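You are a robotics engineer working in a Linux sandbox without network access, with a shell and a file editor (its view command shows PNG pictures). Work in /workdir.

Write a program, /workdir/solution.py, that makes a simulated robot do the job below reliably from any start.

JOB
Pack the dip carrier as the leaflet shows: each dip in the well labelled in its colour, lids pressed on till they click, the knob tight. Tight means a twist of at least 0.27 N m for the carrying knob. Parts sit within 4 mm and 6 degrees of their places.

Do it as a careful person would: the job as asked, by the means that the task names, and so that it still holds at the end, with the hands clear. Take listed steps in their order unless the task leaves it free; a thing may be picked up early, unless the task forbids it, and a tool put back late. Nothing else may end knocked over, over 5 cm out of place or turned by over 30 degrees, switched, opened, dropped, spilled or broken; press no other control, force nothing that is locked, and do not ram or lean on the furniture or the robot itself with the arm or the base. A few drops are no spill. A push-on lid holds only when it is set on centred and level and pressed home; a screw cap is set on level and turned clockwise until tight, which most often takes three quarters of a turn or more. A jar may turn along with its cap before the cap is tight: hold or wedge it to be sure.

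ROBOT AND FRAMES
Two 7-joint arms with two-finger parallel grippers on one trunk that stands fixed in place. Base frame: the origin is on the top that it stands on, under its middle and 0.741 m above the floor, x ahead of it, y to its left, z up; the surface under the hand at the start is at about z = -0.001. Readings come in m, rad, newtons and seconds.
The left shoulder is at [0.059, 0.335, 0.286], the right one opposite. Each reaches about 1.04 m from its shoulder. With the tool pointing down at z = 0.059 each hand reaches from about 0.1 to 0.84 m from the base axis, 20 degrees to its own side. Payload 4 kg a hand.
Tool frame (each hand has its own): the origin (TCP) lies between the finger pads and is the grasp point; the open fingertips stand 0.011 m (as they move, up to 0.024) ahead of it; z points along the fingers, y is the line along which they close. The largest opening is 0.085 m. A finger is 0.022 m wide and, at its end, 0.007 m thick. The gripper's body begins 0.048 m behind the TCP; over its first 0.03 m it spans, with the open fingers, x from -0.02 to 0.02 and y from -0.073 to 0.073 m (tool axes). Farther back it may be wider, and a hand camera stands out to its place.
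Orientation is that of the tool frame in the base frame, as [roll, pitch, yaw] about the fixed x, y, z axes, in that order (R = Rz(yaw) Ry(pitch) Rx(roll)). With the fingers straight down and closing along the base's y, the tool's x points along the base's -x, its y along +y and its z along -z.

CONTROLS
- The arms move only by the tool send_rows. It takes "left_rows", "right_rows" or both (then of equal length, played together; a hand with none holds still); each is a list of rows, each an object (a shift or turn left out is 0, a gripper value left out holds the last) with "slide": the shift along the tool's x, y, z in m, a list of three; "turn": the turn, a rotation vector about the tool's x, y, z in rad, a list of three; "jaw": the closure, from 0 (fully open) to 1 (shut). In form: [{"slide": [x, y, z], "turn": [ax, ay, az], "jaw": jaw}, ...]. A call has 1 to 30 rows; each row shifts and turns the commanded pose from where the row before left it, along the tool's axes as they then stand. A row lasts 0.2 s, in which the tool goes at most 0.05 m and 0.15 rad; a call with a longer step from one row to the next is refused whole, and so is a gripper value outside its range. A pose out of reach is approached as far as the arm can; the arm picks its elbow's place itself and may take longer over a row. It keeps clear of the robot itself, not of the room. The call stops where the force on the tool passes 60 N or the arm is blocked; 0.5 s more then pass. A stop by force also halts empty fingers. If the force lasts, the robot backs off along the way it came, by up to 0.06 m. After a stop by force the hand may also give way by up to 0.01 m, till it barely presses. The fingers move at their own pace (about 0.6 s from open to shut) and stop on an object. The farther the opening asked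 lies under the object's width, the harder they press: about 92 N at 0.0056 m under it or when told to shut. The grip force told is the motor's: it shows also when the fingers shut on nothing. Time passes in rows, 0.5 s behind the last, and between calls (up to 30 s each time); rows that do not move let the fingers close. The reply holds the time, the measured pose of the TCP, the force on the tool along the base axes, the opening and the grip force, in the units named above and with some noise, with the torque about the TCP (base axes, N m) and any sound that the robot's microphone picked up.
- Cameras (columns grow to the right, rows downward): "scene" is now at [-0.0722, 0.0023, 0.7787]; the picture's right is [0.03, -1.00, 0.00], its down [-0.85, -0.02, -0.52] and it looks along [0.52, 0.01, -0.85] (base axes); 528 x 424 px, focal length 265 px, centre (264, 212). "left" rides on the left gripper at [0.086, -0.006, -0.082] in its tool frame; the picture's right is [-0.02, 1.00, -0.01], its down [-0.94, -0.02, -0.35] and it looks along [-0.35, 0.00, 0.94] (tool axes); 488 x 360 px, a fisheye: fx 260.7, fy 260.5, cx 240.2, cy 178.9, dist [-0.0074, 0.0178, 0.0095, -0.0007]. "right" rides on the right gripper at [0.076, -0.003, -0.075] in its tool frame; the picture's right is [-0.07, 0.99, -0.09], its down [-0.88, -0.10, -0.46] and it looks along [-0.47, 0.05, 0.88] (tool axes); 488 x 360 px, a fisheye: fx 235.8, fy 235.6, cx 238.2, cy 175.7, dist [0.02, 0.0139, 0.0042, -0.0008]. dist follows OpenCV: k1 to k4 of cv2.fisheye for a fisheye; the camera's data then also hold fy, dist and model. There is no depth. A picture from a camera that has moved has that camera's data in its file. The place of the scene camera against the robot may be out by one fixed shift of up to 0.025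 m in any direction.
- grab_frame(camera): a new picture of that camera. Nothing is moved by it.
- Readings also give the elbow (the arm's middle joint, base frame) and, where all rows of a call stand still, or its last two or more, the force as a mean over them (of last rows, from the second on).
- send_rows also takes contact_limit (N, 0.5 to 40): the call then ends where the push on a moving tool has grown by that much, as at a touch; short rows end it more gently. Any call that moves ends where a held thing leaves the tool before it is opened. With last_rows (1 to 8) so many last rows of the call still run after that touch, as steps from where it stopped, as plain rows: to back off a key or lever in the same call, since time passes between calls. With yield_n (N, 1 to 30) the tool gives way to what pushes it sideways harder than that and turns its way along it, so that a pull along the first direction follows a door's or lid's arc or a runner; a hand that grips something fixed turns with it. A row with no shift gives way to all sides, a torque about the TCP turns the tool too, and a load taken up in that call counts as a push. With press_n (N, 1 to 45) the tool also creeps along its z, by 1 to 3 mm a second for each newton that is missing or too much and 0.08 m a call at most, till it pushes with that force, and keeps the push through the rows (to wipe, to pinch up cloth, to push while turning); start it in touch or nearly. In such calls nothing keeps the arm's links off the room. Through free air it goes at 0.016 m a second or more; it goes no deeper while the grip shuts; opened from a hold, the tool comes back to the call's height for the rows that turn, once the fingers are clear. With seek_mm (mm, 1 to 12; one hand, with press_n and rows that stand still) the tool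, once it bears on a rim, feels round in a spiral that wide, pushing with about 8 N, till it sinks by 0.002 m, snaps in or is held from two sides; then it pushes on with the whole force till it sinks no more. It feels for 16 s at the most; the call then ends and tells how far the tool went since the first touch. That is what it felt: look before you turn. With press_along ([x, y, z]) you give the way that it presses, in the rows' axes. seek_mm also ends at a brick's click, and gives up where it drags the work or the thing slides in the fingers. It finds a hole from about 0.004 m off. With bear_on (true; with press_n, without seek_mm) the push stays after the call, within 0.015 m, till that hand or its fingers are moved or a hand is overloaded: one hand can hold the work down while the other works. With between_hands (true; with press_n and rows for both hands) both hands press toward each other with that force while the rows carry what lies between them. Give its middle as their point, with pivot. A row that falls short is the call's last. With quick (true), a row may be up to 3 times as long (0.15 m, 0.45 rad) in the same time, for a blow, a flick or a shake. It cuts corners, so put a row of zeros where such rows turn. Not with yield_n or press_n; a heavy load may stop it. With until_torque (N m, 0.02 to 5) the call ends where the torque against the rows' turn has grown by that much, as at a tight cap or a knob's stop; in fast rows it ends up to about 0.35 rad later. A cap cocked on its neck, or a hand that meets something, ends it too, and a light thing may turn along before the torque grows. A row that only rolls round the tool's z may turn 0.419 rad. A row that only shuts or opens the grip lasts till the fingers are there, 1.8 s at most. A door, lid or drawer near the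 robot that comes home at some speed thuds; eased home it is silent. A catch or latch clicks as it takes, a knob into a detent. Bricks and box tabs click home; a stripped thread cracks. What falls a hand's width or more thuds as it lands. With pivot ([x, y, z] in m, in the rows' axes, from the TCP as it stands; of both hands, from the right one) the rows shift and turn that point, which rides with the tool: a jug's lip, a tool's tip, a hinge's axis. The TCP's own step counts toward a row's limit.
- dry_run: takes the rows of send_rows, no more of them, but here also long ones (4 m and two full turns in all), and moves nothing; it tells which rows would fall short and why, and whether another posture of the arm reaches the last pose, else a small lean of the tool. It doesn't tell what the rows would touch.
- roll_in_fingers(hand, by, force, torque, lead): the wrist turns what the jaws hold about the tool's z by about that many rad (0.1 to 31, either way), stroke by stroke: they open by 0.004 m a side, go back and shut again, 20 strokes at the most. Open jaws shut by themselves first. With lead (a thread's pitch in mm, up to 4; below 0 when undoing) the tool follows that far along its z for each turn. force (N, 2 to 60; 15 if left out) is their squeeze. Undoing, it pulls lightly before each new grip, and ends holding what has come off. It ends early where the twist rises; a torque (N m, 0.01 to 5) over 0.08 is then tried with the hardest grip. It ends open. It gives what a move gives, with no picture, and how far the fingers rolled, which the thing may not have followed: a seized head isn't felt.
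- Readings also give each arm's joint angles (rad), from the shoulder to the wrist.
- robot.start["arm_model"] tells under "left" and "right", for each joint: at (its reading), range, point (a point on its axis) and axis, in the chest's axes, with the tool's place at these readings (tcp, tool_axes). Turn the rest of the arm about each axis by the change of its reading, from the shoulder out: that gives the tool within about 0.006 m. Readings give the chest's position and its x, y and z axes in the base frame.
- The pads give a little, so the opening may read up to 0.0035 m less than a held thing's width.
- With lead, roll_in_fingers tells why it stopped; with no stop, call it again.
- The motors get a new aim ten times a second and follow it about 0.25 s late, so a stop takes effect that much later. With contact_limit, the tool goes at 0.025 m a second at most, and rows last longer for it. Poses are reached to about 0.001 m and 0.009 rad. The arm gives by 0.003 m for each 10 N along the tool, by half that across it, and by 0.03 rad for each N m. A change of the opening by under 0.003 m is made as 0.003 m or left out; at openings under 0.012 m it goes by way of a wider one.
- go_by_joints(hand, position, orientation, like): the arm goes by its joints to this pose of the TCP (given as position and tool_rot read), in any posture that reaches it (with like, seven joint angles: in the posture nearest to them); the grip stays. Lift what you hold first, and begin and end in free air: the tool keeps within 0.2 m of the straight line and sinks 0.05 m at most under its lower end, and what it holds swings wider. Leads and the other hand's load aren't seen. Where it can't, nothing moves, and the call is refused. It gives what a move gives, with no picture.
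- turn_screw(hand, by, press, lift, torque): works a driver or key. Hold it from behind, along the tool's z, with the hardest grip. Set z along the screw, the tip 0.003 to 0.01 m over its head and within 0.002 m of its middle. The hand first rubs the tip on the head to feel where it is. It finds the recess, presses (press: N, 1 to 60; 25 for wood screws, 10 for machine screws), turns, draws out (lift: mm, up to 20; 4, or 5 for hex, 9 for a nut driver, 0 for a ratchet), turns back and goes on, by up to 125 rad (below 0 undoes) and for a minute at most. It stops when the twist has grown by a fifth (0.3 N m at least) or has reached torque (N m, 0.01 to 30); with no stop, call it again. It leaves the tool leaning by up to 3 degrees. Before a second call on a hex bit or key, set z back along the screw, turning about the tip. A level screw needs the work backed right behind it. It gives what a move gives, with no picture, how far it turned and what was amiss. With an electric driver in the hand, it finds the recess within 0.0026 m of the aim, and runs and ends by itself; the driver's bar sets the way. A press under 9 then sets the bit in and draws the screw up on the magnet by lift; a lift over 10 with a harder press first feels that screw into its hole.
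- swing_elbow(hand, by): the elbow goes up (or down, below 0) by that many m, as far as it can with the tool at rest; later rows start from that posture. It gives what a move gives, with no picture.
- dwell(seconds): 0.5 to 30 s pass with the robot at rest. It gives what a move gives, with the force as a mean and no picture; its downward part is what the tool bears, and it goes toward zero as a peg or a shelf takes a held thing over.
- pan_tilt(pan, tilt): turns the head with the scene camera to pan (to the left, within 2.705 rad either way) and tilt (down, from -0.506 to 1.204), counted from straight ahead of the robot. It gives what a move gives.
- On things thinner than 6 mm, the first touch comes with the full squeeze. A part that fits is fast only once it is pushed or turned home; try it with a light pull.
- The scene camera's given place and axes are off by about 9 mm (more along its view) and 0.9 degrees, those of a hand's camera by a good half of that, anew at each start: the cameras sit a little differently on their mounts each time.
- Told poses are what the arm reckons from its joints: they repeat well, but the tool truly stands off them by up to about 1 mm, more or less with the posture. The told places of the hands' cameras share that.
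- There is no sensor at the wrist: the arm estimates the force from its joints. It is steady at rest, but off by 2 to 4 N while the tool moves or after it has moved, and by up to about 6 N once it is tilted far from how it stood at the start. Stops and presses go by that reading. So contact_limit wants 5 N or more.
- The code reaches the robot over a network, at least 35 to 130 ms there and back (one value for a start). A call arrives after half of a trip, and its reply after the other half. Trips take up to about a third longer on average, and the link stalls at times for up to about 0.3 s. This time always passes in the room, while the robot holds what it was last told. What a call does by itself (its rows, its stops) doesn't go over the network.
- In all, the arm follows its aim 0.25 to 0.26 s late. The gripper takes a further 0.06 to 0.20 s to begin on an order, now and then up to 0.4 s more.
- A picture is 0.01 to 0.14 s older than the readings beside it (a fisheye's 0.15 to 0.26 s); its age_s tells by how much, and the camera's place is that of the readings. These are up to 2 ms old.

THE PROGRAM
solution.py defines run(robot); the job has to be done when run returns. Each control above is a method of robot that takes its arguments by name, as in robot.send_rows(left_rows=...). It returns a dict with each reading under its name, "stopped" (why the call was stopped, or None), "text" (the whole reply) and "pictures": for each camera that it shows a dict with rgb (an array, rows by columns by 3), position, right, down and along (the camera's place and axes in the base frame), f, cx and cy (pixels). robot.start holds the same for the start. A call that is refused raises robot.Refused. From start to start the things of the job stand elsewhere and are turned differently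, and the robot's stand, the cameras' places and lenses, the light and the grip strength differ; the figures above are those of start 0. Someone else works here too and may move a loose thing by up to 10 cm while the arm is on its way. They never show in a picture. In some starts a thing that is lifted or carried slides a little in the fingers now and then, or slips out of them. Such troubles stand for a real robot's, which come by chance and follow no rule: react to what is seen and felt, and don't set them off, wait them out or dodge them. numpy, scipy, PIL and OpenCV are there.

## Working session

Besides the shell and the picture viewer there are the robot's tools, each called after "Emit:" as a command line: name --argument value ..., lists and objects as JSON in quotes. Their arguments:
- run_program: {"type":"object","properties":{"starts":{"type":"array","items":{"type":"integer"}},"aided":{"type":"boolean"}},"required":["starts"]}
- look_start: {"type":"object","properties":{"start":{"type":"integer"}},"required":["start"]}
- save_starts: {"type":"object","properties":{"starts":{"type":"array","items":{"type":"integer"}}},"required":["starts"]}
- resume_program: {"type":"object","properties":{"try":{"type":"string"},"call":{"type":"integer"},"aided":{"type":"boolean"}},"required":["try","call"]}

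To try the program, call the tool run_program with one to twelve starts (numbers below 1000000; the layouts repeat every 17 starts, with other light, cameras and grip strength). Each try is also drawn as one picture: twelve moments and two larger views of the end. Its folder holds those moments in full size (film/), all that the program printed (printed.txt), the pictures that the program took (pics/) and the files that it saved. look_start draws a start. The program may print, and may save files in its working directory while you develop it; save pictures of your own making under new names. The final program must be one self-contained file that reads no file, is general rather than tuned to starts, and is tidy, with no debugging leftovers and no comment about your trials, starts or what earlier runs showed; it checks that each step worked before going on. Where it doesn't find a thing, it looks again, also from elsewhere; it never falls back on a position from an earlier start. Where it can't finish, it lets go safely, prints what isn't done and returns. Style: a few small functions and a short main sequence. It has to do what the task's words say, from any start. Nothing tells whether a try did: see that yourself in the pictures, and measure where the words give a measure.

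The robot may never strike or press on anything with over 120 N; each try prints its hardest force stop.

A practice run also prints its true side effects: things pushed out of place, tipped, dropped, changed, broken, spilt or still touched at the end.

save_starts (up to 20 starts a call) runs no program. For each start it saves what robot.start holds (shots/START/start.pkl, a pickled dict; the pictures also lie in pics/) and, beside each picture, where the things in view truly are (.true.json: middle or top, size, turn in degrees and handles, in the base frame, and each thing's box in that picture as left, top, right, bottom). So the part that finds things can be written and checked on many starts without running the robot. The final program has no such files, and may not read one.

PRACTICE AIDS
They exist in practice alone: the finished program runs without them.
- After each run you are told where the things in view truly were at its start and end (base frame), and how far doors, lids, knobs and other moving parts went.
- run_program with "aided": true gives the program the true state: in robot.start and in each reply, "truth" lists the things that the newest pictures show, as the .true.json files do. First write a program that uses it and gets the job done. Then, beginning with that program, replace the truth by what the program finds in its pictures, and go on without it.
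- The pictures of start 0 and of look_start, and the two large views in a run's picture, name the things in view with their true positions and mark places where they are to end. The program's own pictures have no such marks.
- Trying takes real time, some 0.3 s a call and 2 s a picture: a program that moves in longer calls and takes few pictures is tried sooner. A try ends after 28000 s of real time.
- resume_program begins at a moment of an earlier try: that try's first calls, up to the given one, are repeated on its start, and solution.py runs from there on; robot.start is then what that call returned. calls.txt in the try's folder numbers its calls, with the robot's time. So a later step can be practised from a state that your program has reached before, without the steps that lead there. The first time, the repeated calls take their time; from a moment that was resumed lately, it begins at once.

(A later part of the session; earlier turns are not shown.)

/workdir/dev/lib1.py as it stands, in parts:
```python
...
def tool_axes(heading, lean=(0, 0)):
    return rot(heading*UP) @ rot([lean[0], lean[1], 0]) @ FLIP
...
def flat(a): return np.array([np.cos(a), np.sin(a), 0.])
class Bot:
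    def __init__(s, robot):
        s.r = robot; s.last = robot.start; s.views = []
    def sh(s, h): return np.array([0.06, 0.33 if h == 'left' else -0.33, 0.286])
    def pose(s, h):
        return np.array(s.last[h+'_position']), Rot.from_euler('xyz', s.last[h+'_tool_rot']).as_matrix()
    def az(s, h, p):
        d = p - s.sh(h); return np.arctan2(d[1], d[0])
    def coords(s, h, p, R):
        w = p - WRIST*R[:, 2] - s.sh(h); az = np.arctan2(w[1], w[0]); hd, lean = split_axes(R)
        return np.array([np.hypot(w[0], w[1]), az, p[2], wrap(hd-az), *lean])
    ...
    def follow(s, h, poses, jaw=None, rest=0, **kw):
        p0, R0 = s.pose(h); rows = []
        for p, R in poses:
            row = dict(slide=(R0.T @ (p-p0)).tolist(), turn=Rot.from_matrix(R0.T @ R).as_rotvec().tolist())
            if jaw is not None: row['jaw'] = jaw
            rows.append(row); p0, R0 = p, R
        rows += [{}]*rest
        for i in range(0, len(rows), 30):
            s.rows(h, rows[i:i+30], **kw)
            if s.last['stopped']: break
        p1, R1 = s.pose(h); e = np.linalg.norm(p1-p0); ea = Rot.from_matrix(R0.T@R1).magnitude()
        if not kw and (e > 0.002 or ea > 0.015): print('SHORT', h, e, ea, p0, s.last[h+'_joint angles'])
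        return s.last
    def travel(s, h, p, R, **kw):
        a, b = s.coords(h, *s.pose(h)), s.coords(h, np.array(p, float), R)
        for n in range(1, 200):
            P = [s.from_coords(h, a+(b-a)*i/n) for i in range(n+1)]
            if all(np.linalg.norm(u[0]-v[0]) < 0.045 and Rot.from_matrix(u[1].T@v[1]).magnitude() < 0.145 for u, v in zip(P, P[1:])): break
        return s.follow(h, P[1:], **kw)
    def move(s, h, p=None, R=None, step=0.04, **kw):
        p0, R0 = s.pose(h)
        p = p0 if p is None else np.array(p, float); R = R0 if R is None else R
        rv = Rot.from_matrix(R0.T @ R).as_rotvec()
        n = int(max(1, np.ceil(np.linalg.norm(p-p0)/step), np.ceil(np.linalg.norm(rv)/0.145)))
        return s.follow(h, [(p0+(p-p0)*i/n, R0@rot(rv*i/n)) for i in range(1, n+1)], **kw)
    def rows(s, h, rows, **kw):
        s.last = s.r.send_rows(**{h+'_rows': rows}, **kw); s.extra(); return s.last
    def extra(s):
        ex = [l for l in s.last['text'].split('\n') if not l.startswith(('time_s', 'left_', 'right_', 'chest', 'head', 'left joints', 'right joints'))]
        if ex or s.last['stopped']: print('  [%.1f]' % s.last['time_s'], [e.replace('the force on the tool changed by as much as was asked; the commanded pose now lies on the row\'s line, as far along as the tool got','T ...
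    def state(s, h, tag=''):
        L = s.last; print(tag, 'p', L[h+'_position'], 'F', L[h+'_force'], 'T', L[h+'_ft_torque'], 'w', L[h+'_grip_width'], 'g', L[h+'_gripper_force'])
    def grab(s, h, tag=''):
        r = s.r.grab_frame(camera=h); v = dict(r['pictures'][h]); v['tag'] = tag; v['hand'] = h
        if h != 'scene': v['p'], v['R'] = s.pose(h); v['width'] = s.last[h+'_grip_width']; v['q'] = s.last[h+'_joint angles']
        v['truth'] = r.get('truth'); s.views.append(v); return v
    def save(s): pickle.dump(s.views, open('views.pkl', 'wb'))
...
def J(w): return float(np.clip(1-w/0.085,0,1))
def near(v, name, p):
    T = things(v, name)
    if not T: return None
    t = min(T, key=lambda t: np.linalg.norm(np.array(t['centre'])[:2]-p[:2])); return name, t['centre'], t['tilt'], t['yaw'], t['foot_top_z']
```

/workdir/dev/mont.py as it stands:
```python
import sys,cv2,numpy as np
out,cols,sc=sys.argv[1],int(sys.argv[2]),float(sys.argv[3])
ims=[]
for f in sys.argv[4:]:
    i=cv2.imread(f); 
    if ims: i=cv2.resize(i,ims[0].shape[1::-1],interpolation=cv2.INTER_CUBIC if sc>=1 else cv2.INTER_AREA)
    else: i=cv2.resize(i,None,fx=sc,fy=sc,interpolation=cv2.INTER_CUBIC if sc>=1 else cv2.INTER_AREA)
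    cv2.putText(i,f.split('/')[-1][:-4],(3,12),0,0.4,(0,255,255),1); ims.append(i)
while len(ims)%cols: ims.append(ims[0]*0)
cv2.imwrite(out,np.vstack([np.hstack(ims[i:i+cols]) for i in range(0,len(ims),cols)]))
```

View /workdir/pics/m.png

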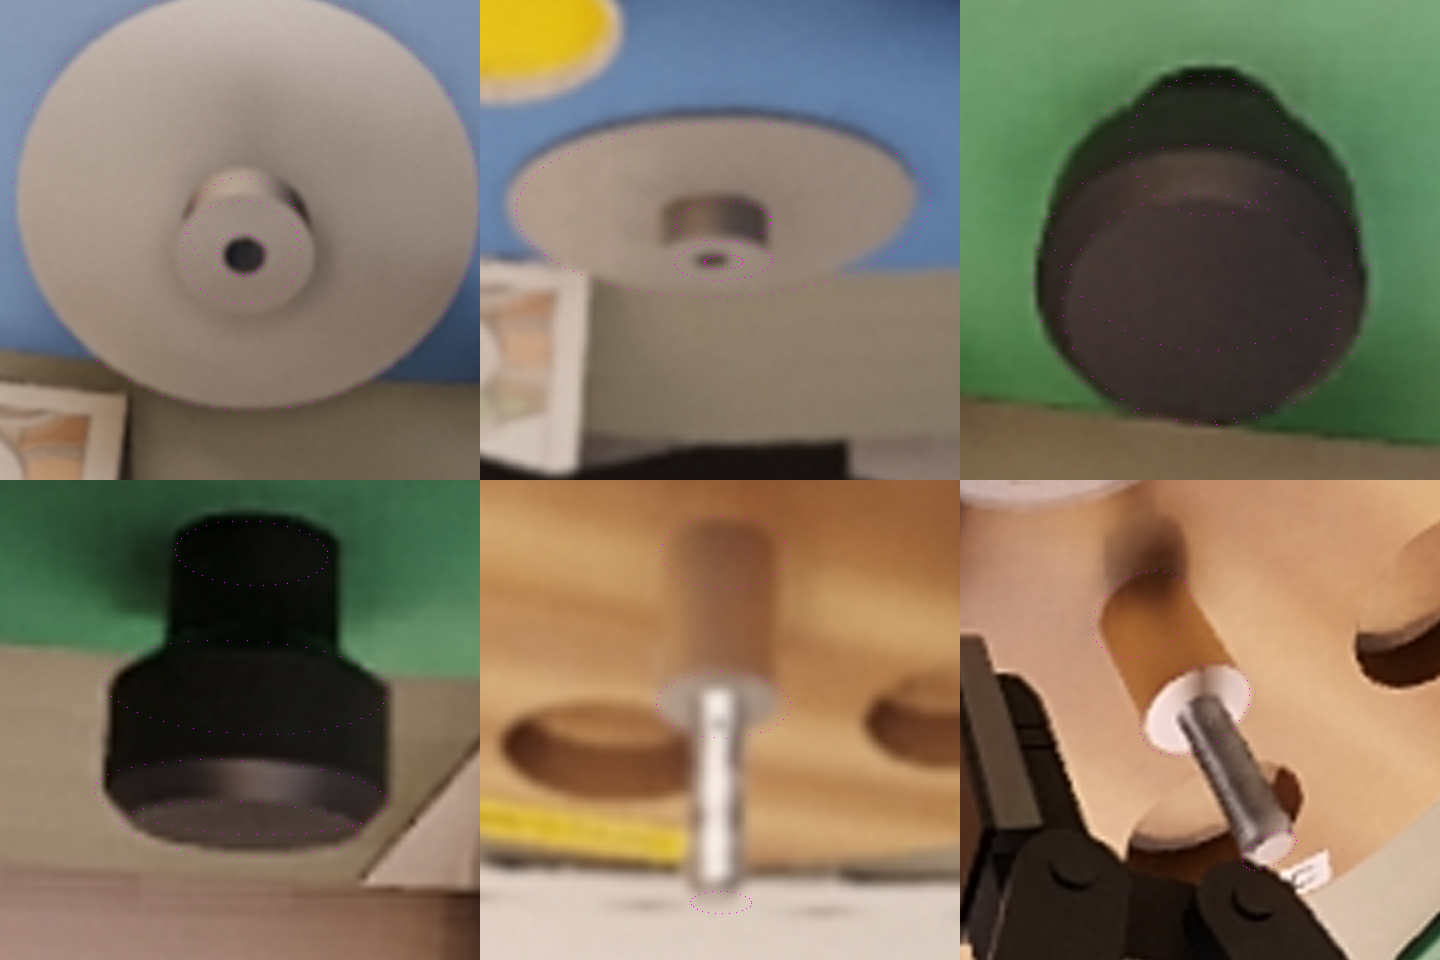

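```bash
cd /workdir; python3 - <<'E'
s=open('dev/lib1.py').read()
s=s.replace("s.r = robot; s.last = robot.start; s.views = []","s.r = robot; s.last = robot.start; s.views = []; s.aim={h:s.pose(h) for h in ('left','right')}")
s=s.replace("p0, R0 = s.pose(h)","p0, R0 = s.aim[h]").replace("s.coords(h, *s.pose(h))","s.coords(h, *s.aim[h])")
s=s.replace("        if not kw and (e >","        s.aim[h]=(p1,R0) if s.last['stopped'] or 'press_n' in kw else (p0,R0)\n        if not kw and (e >")
s=s.replace("    def extra(s):","""    def settle(s,h):
        p,R=s.aim[h]
        for i in range(2):
            s.aim[h]=s.pose(h); print('   settle',(s.aim[h][0]-p)*1000,Rot.from_matrix(R.T@s.aim[h][1]).as_rotvec()); s.move(h,p,R,rest=1)
        print('   settled',(s.pose(h)[0]-p)*1000,Rot.from_matrix(R.T@s.pose(h)[1]).as_rotvec())
    def extra(s):""")
open('dev/lib1.py','w').write(s)
E
cat > dev/e5.py <<'E'
def run(robot):
    b = Bot(robot)
    def park(h):
        a = 0.6 if h=='left' else -0.6
        b.travel(h, b.sh(h)*[1,1,0]+0.33*flat(a)+0.3*UP, tool_axes(a))
    park('right'); h='left'
    c=np.array([0.4128,0.1158,0.0656])
    p=np.array([.53,.317,.003+.006+.0245]); R=tool_axes(1.9)
    b.travel(h,p+0.09*UP,R,jaw=0); b.move(h,p+0.03*UP,R,rest=2); b.settle(h); b.grab(h,'disc')
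    b.move(h,p,R,jaw=J(0.04),step=0.01,rest=2); b.state(h,'at')
    b.rows(h,[dict(jaw=J(0.021)),{},{}]); b.state(h,'grip')
    b.move(h,p+0.09*UP,R,step=0.02,rest=2); v=b.grab(h,'held'); print(near(v,'keeper disc',p))
    R=tool_axes(1.5); q=c+0.0305*UP
    b.travel(h,q+0.03*UP,R); b.move(h,q+0.006*UP,R,step=0.02,rest=1); b.settle(h); v=b.grab(h,'over'); print(near(v,'keeper disc',q))
    b.move(h,q-0.035*UP,R,step=0.002,contact_limit=6); b.state(h,'seat'); v=b.grab(h,'seat'); print(near(v,'keeper disc',q))
    b.move(h,q+0.006*UP,R,step=0.004); b.move(h,q+0.006*UP+[0.002,0,0],R)
    b.move(h,q-0.035*UP+[0.002,0,0],R,step=0.002,contact_limit=6); b.state(h,'seat2'); v=b.grab(h,'seat'); print(near(v,'keeper disc',q))
    b.follow(h,[],rest=10,press_n=10,seek_mm=4); b.state(h,'seek'); v=b.grab(h,'seat'); print(near(v,'keeper disc',q))
    b.move(h,b.aim[h][0]*[1,1,0]+(q[2]-0.035)*UP,R,step=0.002,contact_limit=6); b.state(h,'seat3')
    b.rows(h,[dict(jaw=J(0.04))]); b.move(h,q+0.03*UP,R,rest=2); v=b.grab(h,'placed'); print(near(v,'keeper disc',q))
    park(h); h='right'
    p=np.array([.484,-.187,.003+.018+.023]); R=tool_axes(-1.9)
    b.travel(h,p+0.09*UP,R,jaw=0); b.move(h,p+0.03*UP,R,rest=2); b.settle(h); b.grab(h,'knob')
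    b.move(h,p,R,jaw=J(0.05),step=0.01,rest=2); b.state(h,'at')
    b.rows(h,[dict(jaw=J(0.032)),{},{}]); b.state(h,'grip')
    b.move(h,p+0.1*UP,R,step=0.02,rest=2); v=b.grab(h,'held'); print(near(v,'carrying knob',p))
    q=c+0.041*UP; R=tool_axes(b.az(h,c)+2.4)
    b.travel(h,q+0.03*UP,R); b.move(h,q+0.006*UP,R,step=0.02,rest=1); b.settle(h); v=b.grab(h,'over'); print(near(v,'carrying knob',q))
    b.move(h,q-0.02*UP,R,step=0.002,contact_limit=6); b.state(h,'seat'); v=b.grab(h,'seat'); print(near(v,'carrying knob',q))
    b.save()
E
cat dev/lib1.py dev/e5.py > solution.py
```

```text
(no output)
```

Emit:
resume_program --try "008_start1" --call 166 --aided true

```text
start 1: the program ran to its end; ended at 330 s after 45 calls; force stops 0; side effects: dips knob is still touched; picture: runs/009_start1/film.png
truly, at the start (base frame, m): dip carrier middle [0.413, 0.116, 0.029], turned -109.0 degrees; barbecue dip middle [0.536, 0.465, 0.02], turned -132.0 degrees; garlic dip middle [0.328, 0.47, 0.02], turned -82.0 degrees; chili dip middle [0.344, 0.298, 0.02], turned 71.0 degrees; mustard dip middle [0.398, 0.274, 0.02], turned -147.0 degrees; herb dip middle [0.349, 0.386, 0.02], turned -165.0 degrees; curry dip middle [0.436, 0.438, 0.02], turned 149.0 degrees; keeper disc middle [0.53, 0.317, 0.01], turned 170.0 degrees; dip lid middle [0.293, -0.093, 0.008], turned 78.0 degrees; dip lid middle [0.494, -0.26, 0.008], turned 22.0 degrees; dip lid middle [0.298, -0.222, 0.008], turned -157.0 degrees; dip lid middle [0.403, -0.082, 0.008], turned -137.0 degrees; dip lid middle [0.414, -0.18, 0.008], turned 122.0 degrees; dip lid middle [0.363, -0.249, 0.008], turned 21.0 degrees; carrying knob middle [0.484, -0.187, 0.022], turned -102.0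 degrees; dip leaflet middle [0.663, 0.066, 0.126], turned -95.0 degrees
truly, at the end (base frame, m): dip carrier middle [0.412, 0.115, 0.029], turned -111.0 degrees; barbecue dip middle [0.536, 0.465, 0.02], turned -132.0 degrees; garlic dip middle [0.328, 0.47, 0.02], turned -82.0 degrees; chili dip middle [0.344, 0.298, 0.02], turned 71.0 degrees; mustard dip middle [0.398, 0.274, 0.02], turned -147.0 degrees; herb dip middle [0.465, 0.158, 0.016], turned -162.0 degrees; curry dip middle [0.401, 0.181, 0.016], turned 113.0 degrees; keeper disc middle [0.412, 0.116, 0.045], turned 147.0 degrees; dip lid middle [0.293, -0.093, 0.008], turned 78.0 degrees; dip lid middle [0.494, -0.26, 0.008], turned 22.0 degrees; dip lid middle [0.298, -0.222, 0.008], turned -157.0 degrees; dip lid middle [0.401, 0.181, 0.032], turned -72.0 degrees; dip lid middle [0.465, 0.158, 0.032], turned 145.0 degrees; dip lid middle [0.363, -0.249, 0.008], turned 21.0 degrees; carrying knob middle [0.412, 0.115, 0.079], turned -163.0 degrees; dip leaflet middle [0.663, 0.066, 0.126], turned -95.0 degrees
tle [ 0.4 -0.5  0.3] [-0.0056 -0.002   0.002 ]
   settled [-0.8  0.3  0.4] [ 0.0036 -0.     -0.008 ]
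at p [0.5295, 0.3173, 0.0336] F [-0.6, -0.6, 1.6] T [0.04, -0.37, 0.07] w 0.0404 g 0.0
grip p [0.5294, 0.3173, 0.0335] F [-0.6, -0.6, 1.5] T [0.03, -0.38, 0.06] w 0.0281 g 44.6
('keeper disc', [0.529, 0.317, 0.1], 0, 170.0, [0.093, 0.108])
   settle [0.8 0.  0.2] [ 0.0036 -0.     -0.005 ]
   settle [-0.3 -0.5 -0.5] [-0.0016 -0.      0.001 ]
   settled [ 0.  -0.7  0.4] [-0.0016 -0.      0.001 ]
('keeper disc', [0.413, 0.115, 0.079], 0, 146.0, [0.072, 0.087])
  [270.5] ['stopped in row 20 (left hand): TOUCH']
seat p [0.4131, 0.1161, 0.068] F [0.2, 1.6, 1.1] T [-0.25, -0.04, 0.05] w 0.0281 g 44.0
('keeper disc', [0.413, 0.115, 0.045], 0, 146.0, [0.037, 0.053])
  [278.4] ['stopped in row 20 (left hand): TOUCH']
seat2 p [0.4148, 0.1159, 0.0681] F [-2.1, -0.5, 1.7] T [0.11, -0.35, 0.12] w 0.0281 g 44.7
('keeper disc', [0.415, 0.115, 0.045], 0, 146.0, [0.037, 0.053])
  [295.7] ['the left tool went since the first touch: [0.0, -0.0002, -0.0002]']
seek p [0.4149, 0.1157, 0.0679] F [0.1, -3.6, 6.6] T [0.25, -0.11, -0.16] w 0.0281 g 44.3
('keeper disc', [0.415, 0.115, 0.045], 0, 147.0, [0.037, 0.053])
  [297.4] ['stopped in row 3 (left hand): TOUCH']
seat3 p [0.4144, 0.1158, 0.0679] F [1.7, -2.6, -0.5] T [0.12, -0.16, -0.16] w 0.0281 g 45.1
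SHORT left 0.002844292530665589 0.005738978497931354 [0.4128 0.1158 0.1261] [0.808, 0.483, 0.374, 1.906, -0.239, 0.798, -1.81]
('keeper disc', [0.413, 0.117, 0.045], 0, 147.0, [0.037, 0.052])
SHORT left 0.0028769376794134777 0.008156992823879508 [0.3324 0.5163 0.3   ] [-0.138, 0.065, 0.511, 1.822, -0.035, 1.262, 0.054]
   settle [0.6 0.1 1.8] [ 0.0016 -0.     -0.008 ]
   settle [-0.5  0.  -0.5] [0.0016 0.     0.001 ]
   settled [0.5 0.2 0.7] [0.0016 0.     0.001 ]
at p [0.4838, -0.1866, 0.0442] F [-0.8, -0.7, 0.0] T [0.0, -0.13, -0.09] w 0.0504 g 0.1
grip p [0.4847, -0.1864, 0.0445] F [-0.6, -1.1, -0.6] T [0.0, -0.16, -0.12] w 0.0352 g 20.6
('carrying knob', [0.485, -0.187, 0.122], 0, -102.0, [0.103, 0.141])
   settle [-0.2  0.5  0.8] [0.0016 0.004  0.0021]
   settle [ 0.4 -0.3  0. ] [0.0016 0.004  0.0021]
   settled [ 0.3 -0.4 -0.1] [-0.0006 -0.005  -0.0059]
('carrying knob', [0.412, 0.115, 0.09], 0, -163.0, [0.071, 0.109])
  [330.2] ['stopped in row 9 (right hand): TOUCH']
seat p [0.4129, 0.1153, 0.1013] F [-0.6, 0.4, -0.5] T [-0.06, -0.04, -0.11] w 0.0352 g 19.8
('carrying knob', [0.412, 0.115, 0.079], 0, -163.0, [0.06, 0.098])
```

```bash
cd /workdir; R=$(ls -d runs/*|tail -1); echo $R; head -19 $R/printed.txt; python3 dev/mont.py pics/m.png 3 1 $(ls $R/pics/*.png | tail -n 9 | sed -n '1p;3p;5p;7,9p'); tail -2 $R/calls.txt
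```

```text
runs/009_start1
SHORT right 0.002551401714146997 0.006600633040020735 [ 0.3324 -0.5163  0.3   ] [-0.869, 0.084, -0.288, 1.794, 0.023, 1.264, -0.021]
   settle [0.3 0.4 0.2] [0.0036 0.     0.001 ]
   settle [ 0.4 -0.5  0.3] [-0.0056 -0.002   0.002 ]
   settled [-0.8  0.3  0.4] [ 0.0036 -0.     -0.008 ]
at p [0.5295, 0.3173, 0.0336] F [-0.6, -0.6, 1.6] T [0.04, -0.37, 0.07] w 0.0404 g 0.0
grip p [0.5294, 0.3173, 0.0335] F [-0.6, -0.6, 1.5] T [0.03, -0.38, 0.06] w 0.0281 g 44.6
('keeper disc', [0.529, 0.317, 0.1], 0, 170.0, [0.093, 0.108])
   settle [0.8 0.  0.2] [ 0.0036 -0.     -0.005 ]
   settle [-0.3 -0.5 -0.5] [-0.0016 -0.      0.001 ]
   settled [ 0.  -0.7  0.4] [-0.0016 -0.      0.001 ]
('keeper disc', [0.413, 0.115, 0.079], 0, 146.0, [0.072, 0.087])
  [270.5] ['stopped in row 20 (left hand): TOUCH']
seat p [0.4131, 0.1161, 0.068] F [0.2, 1.6, 1.1] T [-0.25, -0.04, 0.05] w 0.0281 g 44.0
('keeper disc', [0.413, 0.115, 0.045], 0, 146.0, [0.037, 0.053])
  [278.4] ['stopped in row 20 (left hand): TOUCH']
seat2 p [0.4148, 0.1159, 0.0681] F [-2.1, -0.5, 1.7] T [0.11, -0.35, 0.12] w 0.0281 g 44.7
('keeper disc', [0.415, 0.115, 0.045], 0, 146.0, [0.037, 0.053])
  [295.7] ['the left tool went since the first touch: [0.0, -0.0002, -0.0002]']
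seek p [0.4149, 0.1157, 0.0679] F [0.1, -3.6, 6.6] T [0.25, -0.11, -0.16] w 0.0281 g 44.3
210 330.2 s send_rows
211 330.4 s grab_frame
```

View /workdir/pics/m.png

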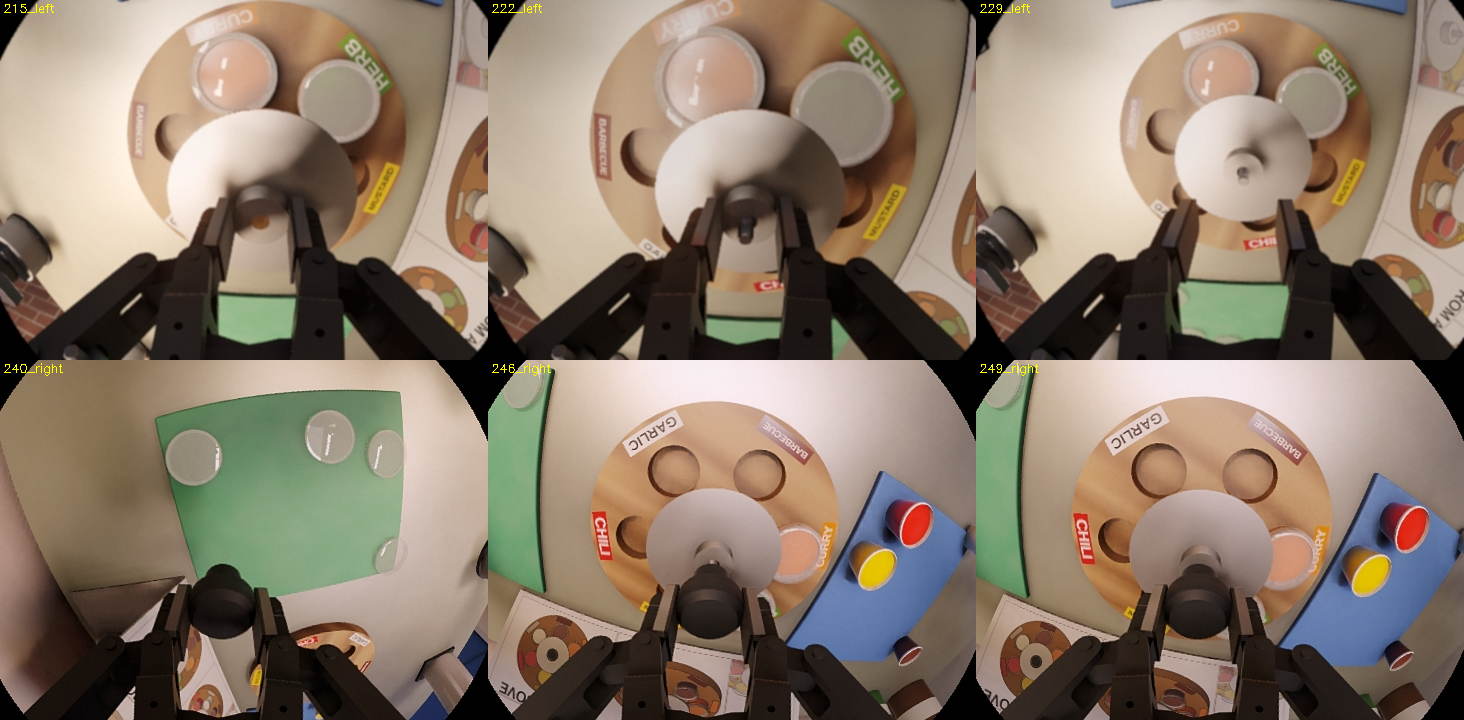

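```bash
cd /workdir; cat > dev/e6.py <<'E'
def run(robot):
    b = Bot(robot); h='right'; q=np.array([0.4128,0.1158,0.0656])
    def tr():
        v=b.grab(h,'s'); print(near(v,'carrying knob',q),near(v,'dip carrier',q))
    for stroke in range(10):
        done=False
        for i in range(2):
            b.rows(h,[dict(turn=[0,0,0.15])]*15+[{},{}],press_n=6,until_torque=0.3); b.state(h,'turn %d %.2f'%(stroke,b.last[h+'_tool_rot'][2]))
            if b.last['stopped']: done=True; break
        tr()
        if done: break
        b.rows(h,[dict(jaw=J(0.05))]); b.rows(h,[dict(turn=[0,0,-0.375])]*12); b.rows(h,[dict(jaw=J(0.031)),{},{}]); b.state(h,'regrip')
    b.save()
E
cat dev/lib1.py dev/e6.py > solution.py
```

```text
(no output)
```

Emit:
resume_program --try "009_start1" --call 210 --aided true

```text
start 1: the program ran to its end; ended at 489 s after 56 calls; force stops 0; side effects: dips keeper is still touched; dips knob is still touched; picture: runs/010_start1/film.png
truly, at the start (base frame, m): dip carrier middle [0.413, 0.116, 0.029], turned -109.0 degrees; barbecue dip middle [0.536, 0.465, 0.02], turned -132.0 degrees; garlic dip middle [0.328, 0.47, 0.02], turned -82.0 degrees; chili dip middle [0.344, 0.298, 0.02], turned 71.0 degrees; mustard dip middle [0.398, 0.274, 0.02], turned -147.0 degrees; herb dip middle [0.349, 0.386, 0.02], turned -165.0 degrees; curry dip middle [0.436, 0.438, 0.02], turned 149.0 degrees; keeper disc middle [0.53, 0.317, 0.01], turned 170.0 degrees; dip lid middle [0.293, -0.093, 0.008], turned 78.0 degrees; dip lid middle [0.494, -0.26, 0.008], turned 22.0 degrees; dip lid middle [0.298, -0.222, 0.008], turned -157.0 degrees; dip lid middle [0.403, -0.082, 0.008], turned -137.0 degrees; dip lid middle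 [0.414, -0.18, 0.008], turned 122.0 degrees; dip lid middle [0.363, -0.249, 0.008], turned 21.0 degrees; carrying knob middle [0.484, -0.187, 0.022], turned -102.0 degrees; dip leaflet middle [0.663, 0.066, 0.126], turned -95.0 degrees
truly, at the end (base frame, m): dip carrier middle [0.415, 0.116, 0.029], turned -109.0 degrees; barbecue dip middle [0.536, 0.465, 0.02], turned -132.0 degrees; garlic dip middle [0.328, 0.47, 0.02], turned -82.0 degrees; chili dip middle [0.344, 0.298, 0.02], turned 71.0 degrees; mustard dip middle [0.398, 0.274, 0.02], turned -147.0 degrees; herb dip middle [0.466, 0.16, 0.016], turned -160.0 degrees; curry dip middle [0.402, 0.181, 0.016], turned 114.0 degrees; keeper disc middle [0.415, 0.116, 0.045], turned -86.0 degrees; dip lid middle [0.293, -0.093, 0.008], turned 78.0 degrees; dip lid middle [0.494, -0.26, 0.008], turned 22.0 degrees; dip lid middle [0.298, -0.222, 0.008], turned -157.0 degrees; dip lid middle [0.402, 0.181, 0.032], turned -70.0 degrees; dip lid middle [0.466, 0.16, 0.032], turned 146.0 degrees; dip lid middle [0.363, -0.249, 0.008], turned 21.0 degrees; carrying knob middle [0.415, 0.116, 0.071], turned 34.0 degrees; dip leaflet middle [0.663, 0.066, 0.126], turned -95.0 degrees
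-0.6] T [-0.1, -0.03, 0.03] w 0.0348 g 19.2
turn 4 1.07 p [0.4139, 0.1168, 0.0799] F [-0.3, -2.5, 6.8] T [0.08, 0.02, -0.04] w 0.0348 g 19.0
turn 4 -1.18 p [0.4138, 0.1157, 0.0793] F [0.2, -3.0, 5.5] T [0.0, 0.23, -0.02] w 0.0348 g 19.0
('carrying knob', [0.414, 0.116, 0.075], 0, -11.0, [0.056, 0.093]) ('dip carrier', [0.414, 0.116, 0.029], 0, -111.0, [-0.007, 0.066])
regrip p [0.4133, 0.1164, 0.0753] F [-1.1, -0.6, -0.8] T [0.11, -0.08, -0.15] w 0.0352 g 21.9
turn 5 1.07 p [0.4138, 0.1164, 0.0749] F [-0.6, -1.7, 6.7] T [-0.09, -0.09, 0.07] w 0.0352 g 21.2
turn 5 -1.17 p [0.4139, 0.116, 0.0741] F [0.2, -2.2, 4.7] T [-0.04, 0.52, 0.02] w 0.0352 g 21.2
('carrying knob', [0.414, 0.116, 0.074], 0, 92.0, [0.055, 0.093]) ('dip carrier', [0.414, 0.116, 0.029], 0, -111.0, [-0.007, 0.066])
regrip p [0.4132, 0.1163, 0.0712] F [-0.7, 0.6, -1.5] T [-0.07, 0.02, -0.03] w 0.0348 g 19.9
turn 6 1.08 p [0.4143, 0.1165, 0.0707] F [-0.7, -1.3, 5.4] T [0.01, -0.01, -0.03] w 0.0348 g 20.4
turn 6 -1.18 p [0.4143, 0.1155, 0.0703] F [-0.5, -2.4, 4.9] T [-0.06, 0.26, 0.0] w 0.0348 g 20.5
('carrying knob', [0.414, 0.116, 0.073], 0, -167.0, [0.054, 0.092]) ('dip carrier', [0.414, 0.116, 0.029], 0, -111.0, [-0.007, 0.066])
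regrip p [0.4133, 0.1162, 0.066] F [-1.3, -0.5, -0.8] T [0.11, -0.14, -0.08] w 0.0352 g 21.6
turn 7 1.08 p [0.4143, 0.1169, 0.0649] F [-0.5, -2.0, 7.1] T [0.05, 0.11, -0.06] w 0.0372 g 30.7
turn 7 -1.17 p [0.4144, 0.1156, 0.0644] F [-1.1, -2.5, 5.4] T [-0.04, 0.21, 0.1] w 0.0367 g 30.2
('carrying knob', [0.414, 0.116, 0.072], 0, -64.0, [0.053, 0.091]) ('dip carrier', [0.414, 0.116, 0.029], 0, -111.0, [-0.007, 0.066])
regrip p [0.4143, 0.1161, 0.0631] F [-0.5, 0.1, 4.0] T [-0.11, 0.0, -0.07] w 0.0348 g 20.6
turn 8 1.09 p [0.414, 0.1157, 0.0625] F [-1.2, -1.5, 6.2] T [-0.25, 0.16, 0.05] w 0.0364 g 26.4
turn 8 -1.17 p [0.4141, 0.1161, 0.0625] F [0.1, -1.8, 6.4] T [0.06, 0.32, 0.14] w 0.0364 g 26.8
('carrying knob', [0.414, 0.116, 0.071], 0, 37.0, [0.052, 0.09]) ('dip carrier', [0.414, 0.116, 0.029], 0, -111.0, [-0.007, 0.066])
regrip p [0.4143, 0.1158, 0.0629] F [-2.3, -1.4, 6.7] T [-0.17, -0.14, 0.02] w 0.0355 g 22.5
  [488.6] ['stopped in row 2 (right hand): the torque grew by the amount asked; the commanded pose is now the measured one']
turn 9 -2.97 p [0.4144, 0.1159, 0.0629] F [-1.0, -0.3, 0.2] T [-0.04, 0.06, -0.19] w 0.0355 g 24.0
('carrying knob', [0.415, 0.116, 0.071], 0, 34.0, [0.052, 0.09]) ('dip carrier', [0.415, 0.116, 0.029], 0, -109.0, [-0.007, 0.066])
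```

```bash
cd /workdir; R=$(ls -d runs/*|tail -1); echo $R; head -12 $R/printed.txt; tail -2 $R/calls.txt
```

```text
runs/010_start1
turn 0 1.06 p [0.4123, 0.1163, 0.1006] F [-2.6, -5.5, 6.7] T [0.08, 0.2, -0.1] w 0.0352 g 19.9
turn 0 -1.19 p [0.4128, 0.1179, 0.0999] F [-2.1, -0.8, 7.1] T [-0.16, 0.3, -0.13] w 0.0352 g 19.6
('carrying knob', [0.413, 0.117, 0.078], 0, -60.0, [0.059, 0.097]) ('dip carrier', [0.413, 0.117, 0.029], 0, -111.0, [-0.007, 0.066])
regrip p [0.4131, 0.1155, 0.096] F [-2.3, 1.9, -1.5] T [-0.3, -0.12, -0.02] w 0.0355 g 22.4
turn 1 1.06 p [0.4139, 0.1157, 0.0955] F [-2.1, -3.1, 5.0] T [-0.21, -0.11, -0.07] w 0.0355 g 22.2
turn 1 -1.19 p [0.414, 0.1152, 0.0951] F [-0.6, -2.2, 5.2] T [-0.33, 0.41, 0.0] w 0.0355 g 22.5
('carrying knob', [0.414, 0.116, 0.077], 0, 42.0, [0.058, 0.096]) ('dip carrier', [0.414, 0.116, 0.029], 0, -111.0, [-0.007, 0.066])
regrip p [0.413, 0.1158, 0.0915] F [-1.8, -2.6, -1.6] T [0.2, 0.0, -0.05] w 0.0348 g 19.5
turn 2 1.06 p [0.4139, 0.1165, 0.0912] F [-1.4, -3.1, 6.0] T [-0.1, 0.13, -0.1] w 0.0348 g 19.5
turn 2 -1.19 p [0.4139, 0.1152, 0.0907] F [-3.6, -4.5, 7.0] T [-0.04, 0.03, -0.09] w 0.0348 g 19.9
('carrying knob', [0.414, 0.116, 0.076], 0, 145.0, [0.057, 0.095]) ('dip carrier', [0.414, 0.116, 0.029], 0, -111.0, [-0.007, 0.066])
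regrip p [0.4135, 0.1163, 0.0855] F [-0.2, -0.1, -0.9] T [0.15, 0.13, -0.14] w 0.0352 g 23.2
265 488.6 s send_rows
266 488.7 s grab_frame
```

```bash
cd /workdir; cat > dev/e7.py <<'E'
def run(robot):
    b = Bot(robot); h='right'; q=np.array([0.4128,0.1158,0.0656])
    def tr():
        v=b.grab(h,'s'); print(near(v,'carrying knob',q),near(v,'dip carrier',q))
    for i in range(2):
        b.last=robot.roll_in_fingers(hand=h,by=25,force=15,lead=1.25,torque=0.08); b.extra(); b.state(h,'rolled %.2f'%b.last[h+'_tool_rot'][2]); tr()
    b.aim[h]=b.pose(h)
    b.travel(h,b.aim[h][0],tool_axes(-1.2))
    g='left'; a=np.radians(-81+210); p=q*[1,1,0]+0.102*flat(a)+0.0114*UP
    R=tool_axes(a+np.pi/2,(0.6,0)); print(R[:,2]); p=p-0.024*R[:,2]
    b.travel(g,p+0.1*UP+0.05*flat(a),R,jaw=0.95); b.move(g,p+0.02*UP,R); b.move(g,p-0.01*UP,R,step=0.002,contact_limit=6); b.state(g,'touch')
    b.follow(g,[],rest=20,press_n=20,bear_on=True); b.state(g,'bear'); tr(); b.grab('scene')
    b.rows(h,[dict(jaw=1),{},{},{},{}]); b.state(h,'grip')
    for i in range(16):
        b.rows(h,[dict(turn=[0,0,0.04]),{},{},{}]); b.state(h,'turn %.3f'%(b.last[h+'_tool_rot'][2]))
        if i%4==3: tr()
    b.state(g,'bear')
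    b.save()
E
cat dev/lib1.py dev/e7.py > solution.py
```

```text
(no output)
```

Emit:
resume_program --try "009_start1" --call 210 --aided true

```text
start 1: the program ran to its end; ended at 503 s after 33 calls; force stops 0; side effects: dips knob is still touched; picture: runs/011_start1/film.png
truly, at the start (base frame, m): dip carrier middle [0.413, 0.116, 0.029], turned -109.0 degrees; barbecue dip middle [0.536, 0.465, 0.02], turned -132.0 degrees; garlic dip middle [0.328, 0.47, 0.02], turned -82.0 degrees; chili dip middle [0.344, 0.298, 0.02], turned 71.0 degrees; mustard dip middle [0.398, 0.274, 0.02], turned -147.0 degrees; herb dip middle [0.349, 0.386, 0.02], turned -165.0 degrees; curry dip middle [0.436, 0.438, 0.02], turned 149.0 degrees; keeper disc middle [0.53, 0.317, 0.01], turned 170.0 degrees; dip lid middle [0.293, -0.093, 0.008], turned 78.0 degrees; dip lid middle [0.494, -0.26, 0.008], turned 22.0 degrees; dip lid middle [0.298, -0.222, 0.008], turned -157.0 degrees; dip lid middle [0.403, -0.082, 0.008], turned -137.0 degrees; dip lid middle [0.414, -0.18, 0.008], turned 122.0 degrees; dip lid middle [0.363, -0.249, 0.008], turned 21.0 degrees; carrying knob middle [0.484, -0.187, 0.022], turned -102.0 degrees; dip leaflet middle [0.663, 0.066, 0.126], turned -95.0 degrees
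truly, at the end (base frame, m): dip carrier middle [0.398, 0.119, 0.029], turned -111.0 degrees; barbecue dip middle [0.536, 0.465, 0.02], turned -132.0 degrees; garlic dip middle [0.328, 0.47, 0.02], turned -82.0 degrees; chili dip middle [0.344, 0.298, 0.02], turned 71.0 degrees; mustard dip middle [0.398, 0.274, 0.02], turned -147.0 degrees; herb dip middle [0.451, 0.161, 0.016], turned -162.0 degrees; curry dip middle [0.387, 0.185, 0.016], turned 112.0 degrees; keeper disc middle [0.397, 0.12, 0.045], turned 147.0 degrees; dip lid middle [0.293, -0.093, 0.008], turned 78.0 degrees; dip lid middle [0.494, -0.26, 0.008], turned 22.0 degrees; dip lid middle [0.298, -0.222, 0.008], turned -157.0 degrees; dip lid middle [0.387, 0.185, 0.032], turned -72.0 degrees; dip lid middle [0.451, 0.161, 0.032], turned 145.0 degrees; dip lid middle [0.363, -0.249, 0.008], turned 21.0 degrees; carrying knob middle [0.398, 0.119, 0.073], turned -134.0 degrees; dip pot board middle [0.448, 0.361, -0.002], turned -95.0 degrees
 m and 0.0 rad)']
bear p [0.378, 0.3467, 0.1368] F [-1.4, 1.0, 1.6] T [-0.14, -0.33, 0.0] w 0.004 g 0.1
('carrying knob', [0.41, 0.119, 0.073], 0, -134.0, [0.054, 0.092]) ('dip carrier', [0.41, 0.119, 0.029], 0, -109.0, [-0.007, 0.066])
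grip p [0.4099, 0.1175, 0.0988] F [-1.1, 0.3, -1.1] T [-0.01, -0.14, -0.09] w 0.0352 g 73.0
turn -2.963 p [0.4098, 0.1175, 0.0988] F [1.2, 1.4, -0.1] T [-0.02, -0.09, -0.07] w 0.0352 g 73.5
turn -2.965 p [0.4089, 0.1176, 0.0986] F [1.8, 0.1, 1.2] T [-0.04, -0.12, -0.02] w 0.0352 g 73.0
turn -2.965 p [0.4083, 0.1174, 0.0987] F [1.8, -0.6, 1.0] T [0.06, -0.17, -0.07] w 0.0352 g 73.5
turn -2.965 p [0.4081, 0.1174, 0.0987] F [2.9, -0.4, 2.4] T [0.04, -0.17, -0.07] w 0.0352 g 73.4
('carrying knob', [0.408, 0.118, 0.073], 0, -134.0, [0.054, 0.092]) ('dip carrier', [0.408, 0.118, 0.029], 0, -109.0, [-0.007, 0.066])
turn -2.965 p [0.4065, 0.1177, 0.0988] F [2.5, -1.0, 2.2] T [-0.03, -0.1, -0.02] w 0.0352 g 73.5
turn -2.965 p [0.4064, 0.1177, 0.0988] F [2.4, -1.0, 2.3] T [-0.03, -0.11, -0.02] w 0.0352 g 73.0
turn -2.960 p [0.4051, 0.1177, 0.0986] F [2.2, -0.4, 3.9] T [0.05, -0.28, -0.01] w 0.0352 g 73.1
turn -2.960 p [0.4043, 0.1179, 0.0988] F [3.0, -1.1, 3.9] T [0.05, -0.22, 0.03] w 0.0352 g 73.5
('carrying knob', [0.405, 0.118, 0.073], 0, -134.0, [0.054, 0.092]) ('dip carrier', [0.405, 0.118, 0.029], 0, -109.0, [-0.007, 0.066])
turn -2.960 p [0.4036, 0.1179, 0.0987] F [3.3, -1.9, 4.3] T [0.12, -0.25, 0.04] w 0.0352 g 72.6
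turn -2.960 p [0.4035, 0.1179, 0.0987] F [4.2, -1.8, 5.7] T [0.08, -0.22, 0.05] w 0.0352 g 73.1
turn -2.964 p [0.401, 0.1184, 0.0987] F [3.4, -2.0, 5.3] T [0.41, -0.11, 0.01] w 0.0352 g 72.7
turn -2.965 p [0.4005, 0.1184, 0.0987] F [4.0, -2.9, 5.3] T [0.4, -0.12, -0.01] w 0.0352 g 73.1
('carrying knob', [0.401, 0.119, 0.073], 0, -134.0, [0.054, 0.092]) ('dip carrier', [0.401, 0.119, 0.029], 0, -110.0, [-0.007, 0.066])
turn -2.960 p [0.3984, 0.1187, 0.0988] F [2.6, -2.8, 7.2] T [0.33, -0.03, -0.07] w 0.0352 g 72.8
turn -2.960 p [0.3983, 0.1188, 0.0988] F [4.2, -3.3, 7.0] T [0.34, -0.01, -0.05] w 0.0352 g 73.5
turn -2.962 p [0.3974, 0.1189, 0.0987] F [5.1, -2.4, 6.4] T [0.31, 0.0, -0.09] w 0.0352 g 72.6
turn -2.962 p [0.3972, 0.1189, 0.0987] F [5.9, -2.2, 8.1] T [0.3, -0.01, -0.09] w 0.0352 g 73.4
('carrying knob', [0.398, 0.119, 0.073], 0, -134.0, [0.054, 0.092]) ('dip carrier', [0.398, 0.119, 0.029], 0, -111.0, [-0.007, 0.066])
bear p [0.378, 0.3468, 0.1369] F [-0.6, 0.0, 1.3] T [0.14, -0.21, 0.08] w 0.004 g 0.0
```

```bash
cd /workdir; R=$(ls -d runs/*|tail -1); echo $R; head -19 $R/printed.txt; head -14 $R/calls.txt; python3 dev/mont.py pics/m.png 2 1.3 $R/pics/*scene.png $(ls $R/pics/*.png | tail -n 1)
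```

```text
runs/011_start1
  [399.1] ['fingers rolled: 17.977', 'strokes: 6']
rolled -2.10 p [0.412, 0.1191, 0.0993] F [-0.3, -0.8, -1.1] T [0.09, -0.03, -0.07] w 0.0516 g 0.1
('carrying knob', [0.411, 0.119, 0.075], 0, -113.0, [0.057, 0.094]) ('dip carrier', [0.411, 0.119, 0.029], 0, -110.0, [-0.007, 0.066])
  [461.2] ['fingers rolled: 12.915', 'strokes: 5']
rolled -2.46 p [0.4106, 0.1194, 0.0981] F [-0.9, -0.2, -1.1] T [0.01, 0.0, -0.03] w 0.0516 g 0.0
('carrying knob', [0.41, 0.119, 0.073], 0, -134.0, [0.054, 0.092]) ('dip carrier', [0.41, 0.119, 0.029], 0, -109.0, [-0.007, 0.066])
  [463.5] ['right hand out of reach, approached as far as the arm can: row 4 (row 4: joint 7 at its end (1 is at the shoulder); short by 0.001 m and 0.07 rad)']
  [464.3] ['right hand out of reach, approached as far as the arm can: row 1 (row 1: joint 7 at its end (1 is at the shoulder); short by 0.0 m and 0.14 rad)']
SHORT right 0.0023727621035409437 1.7650052525898563 [0.4106 0.1194 0.0981] [1.491, 1.48, 1.869, 1.377, -1.539, 1.871, -3.06]
[ 0.3553 -0.4388 -0.8253]
  [472.3] ['left hand out of reach, approached as far as the arm can: row 19 (row 19: joint 4 at its end (1 is at the shoulder); short by 0.026 m and 0.122 rad)']
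SHORT left 0.12212872149674614 0.5465045236988788 [0.3086 0.2445 0.1312] [-1.59, 0.421, -1.497, 2.529, 0.892, 0.216, 1.276]
  [474.3] ['left hand out of reach, approached as far as the arm can: row 1 (row 1: joint 4 at its end (1 is at the shoulder); short by 0.021 m and 0.0 rad)']
SHORT left 0.17735352287044887 0.5496266089669997 [0.3401 0.2056 0.0512] [-1.497, 0.506, -1.478, 2.527, 1.213, 0.29, 0.932]
  [475.7] ['left hand out of reach, approached as far as the arm can: row 4 (row 4: joint 4 at its end (1 is at the shoulder); short by 0.004 m and 0.0 rad)']
touch p [0.3705, 0.3485, 0.1482] F [-2.1, -0.2, 1.1] T [0.01, -0.36, 0.23] w 0.004 g 0.1
  [477.3] ['left hand out of reach, approached as far as the arm can: row 5 (row 5: joint 4 at its end (1 is at the shoulder); short by 0.0 m and 0.0 rad)']
bear p [0.378, 0.3467, 0.1368] F [-1.4, 1.0, 1.6] T [-0.14, -0.33, 0.0] w 0.004 g 0.1
('carrying knob', [0.41, 0.119, 0.073], 0, -134.0, [0.054, 0.092]) ('dip carrier', [0.41, 0.119, 0.029], 0, -109.0, [-0.007, 0.066])
1 1.3 s send_rows
2 7.1 s send_rows
3 8.2 s send_rows
4 14.1 s send_rows
5 19.3 s send_rows
6 19.4 s grab_frame
7 20.8 s send_rows
8 20.9 s grab_frame
9 23.4 s send_rows
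10 23.5 s grab_frame
11 26.1 s send_rows
12 26.2 s grab_frame
13 28.4 s send_rows
14 28.6 s grab_frame
```

```bash
cd /workdir; cat > dev/e8.py <<'E'
def run(robot):
    b = Bot(robot); h='right'; q=np.array([0.4128,0.1158,0.0656])
    def tr():
        v=b.grab(h,'s'); print(near(v,'carrying knob',q),near(v,'dip carrier',q),near(v,'keeper disc',q)[3])
    p0,R0=b.aim[h]
    for stroke in range(12):
        b.rows(h,[dict(turn=[0,0,0.15],slide=[0,0,0.00003])]*30,until_torque=0.22); b.state(h,'turn %d %.2f el %.2f'%(stroke,b.last[h+'_tool_rot'][2],b.last[h+'_elbow'][2]))
        done=b.last['stopped']
        b.rows(h,[dict(jaw=J(0.05))]); b.rows(h,[dict(turn=[0,0,-0.375 if not done else -0.1])]*12); b.rows(h,[dict(jaw=J(0.031)),{},{}])
        if done: break
    tr()
    b.rows(h,[dict(jaw=1),{},{},{},{}]); b.state(h,'grip')
    b.rows(h,[{}]*15,press_n=25); b.state(h,'press')
    for i in range(20):
        b.rows(h,[dict(turn=[0,0,0.05]),{},{},{},{}]); print('%.3f'%(b.last[h+'_tool_rot'][2]),b.last[h+'_ft_torque'][2],b.last[h+'_force'])
        if i%5==4: tr()
    b.save()
E
cat dev/lib1.py dev/e8.py > solution.py
```

```text
(no output)
```

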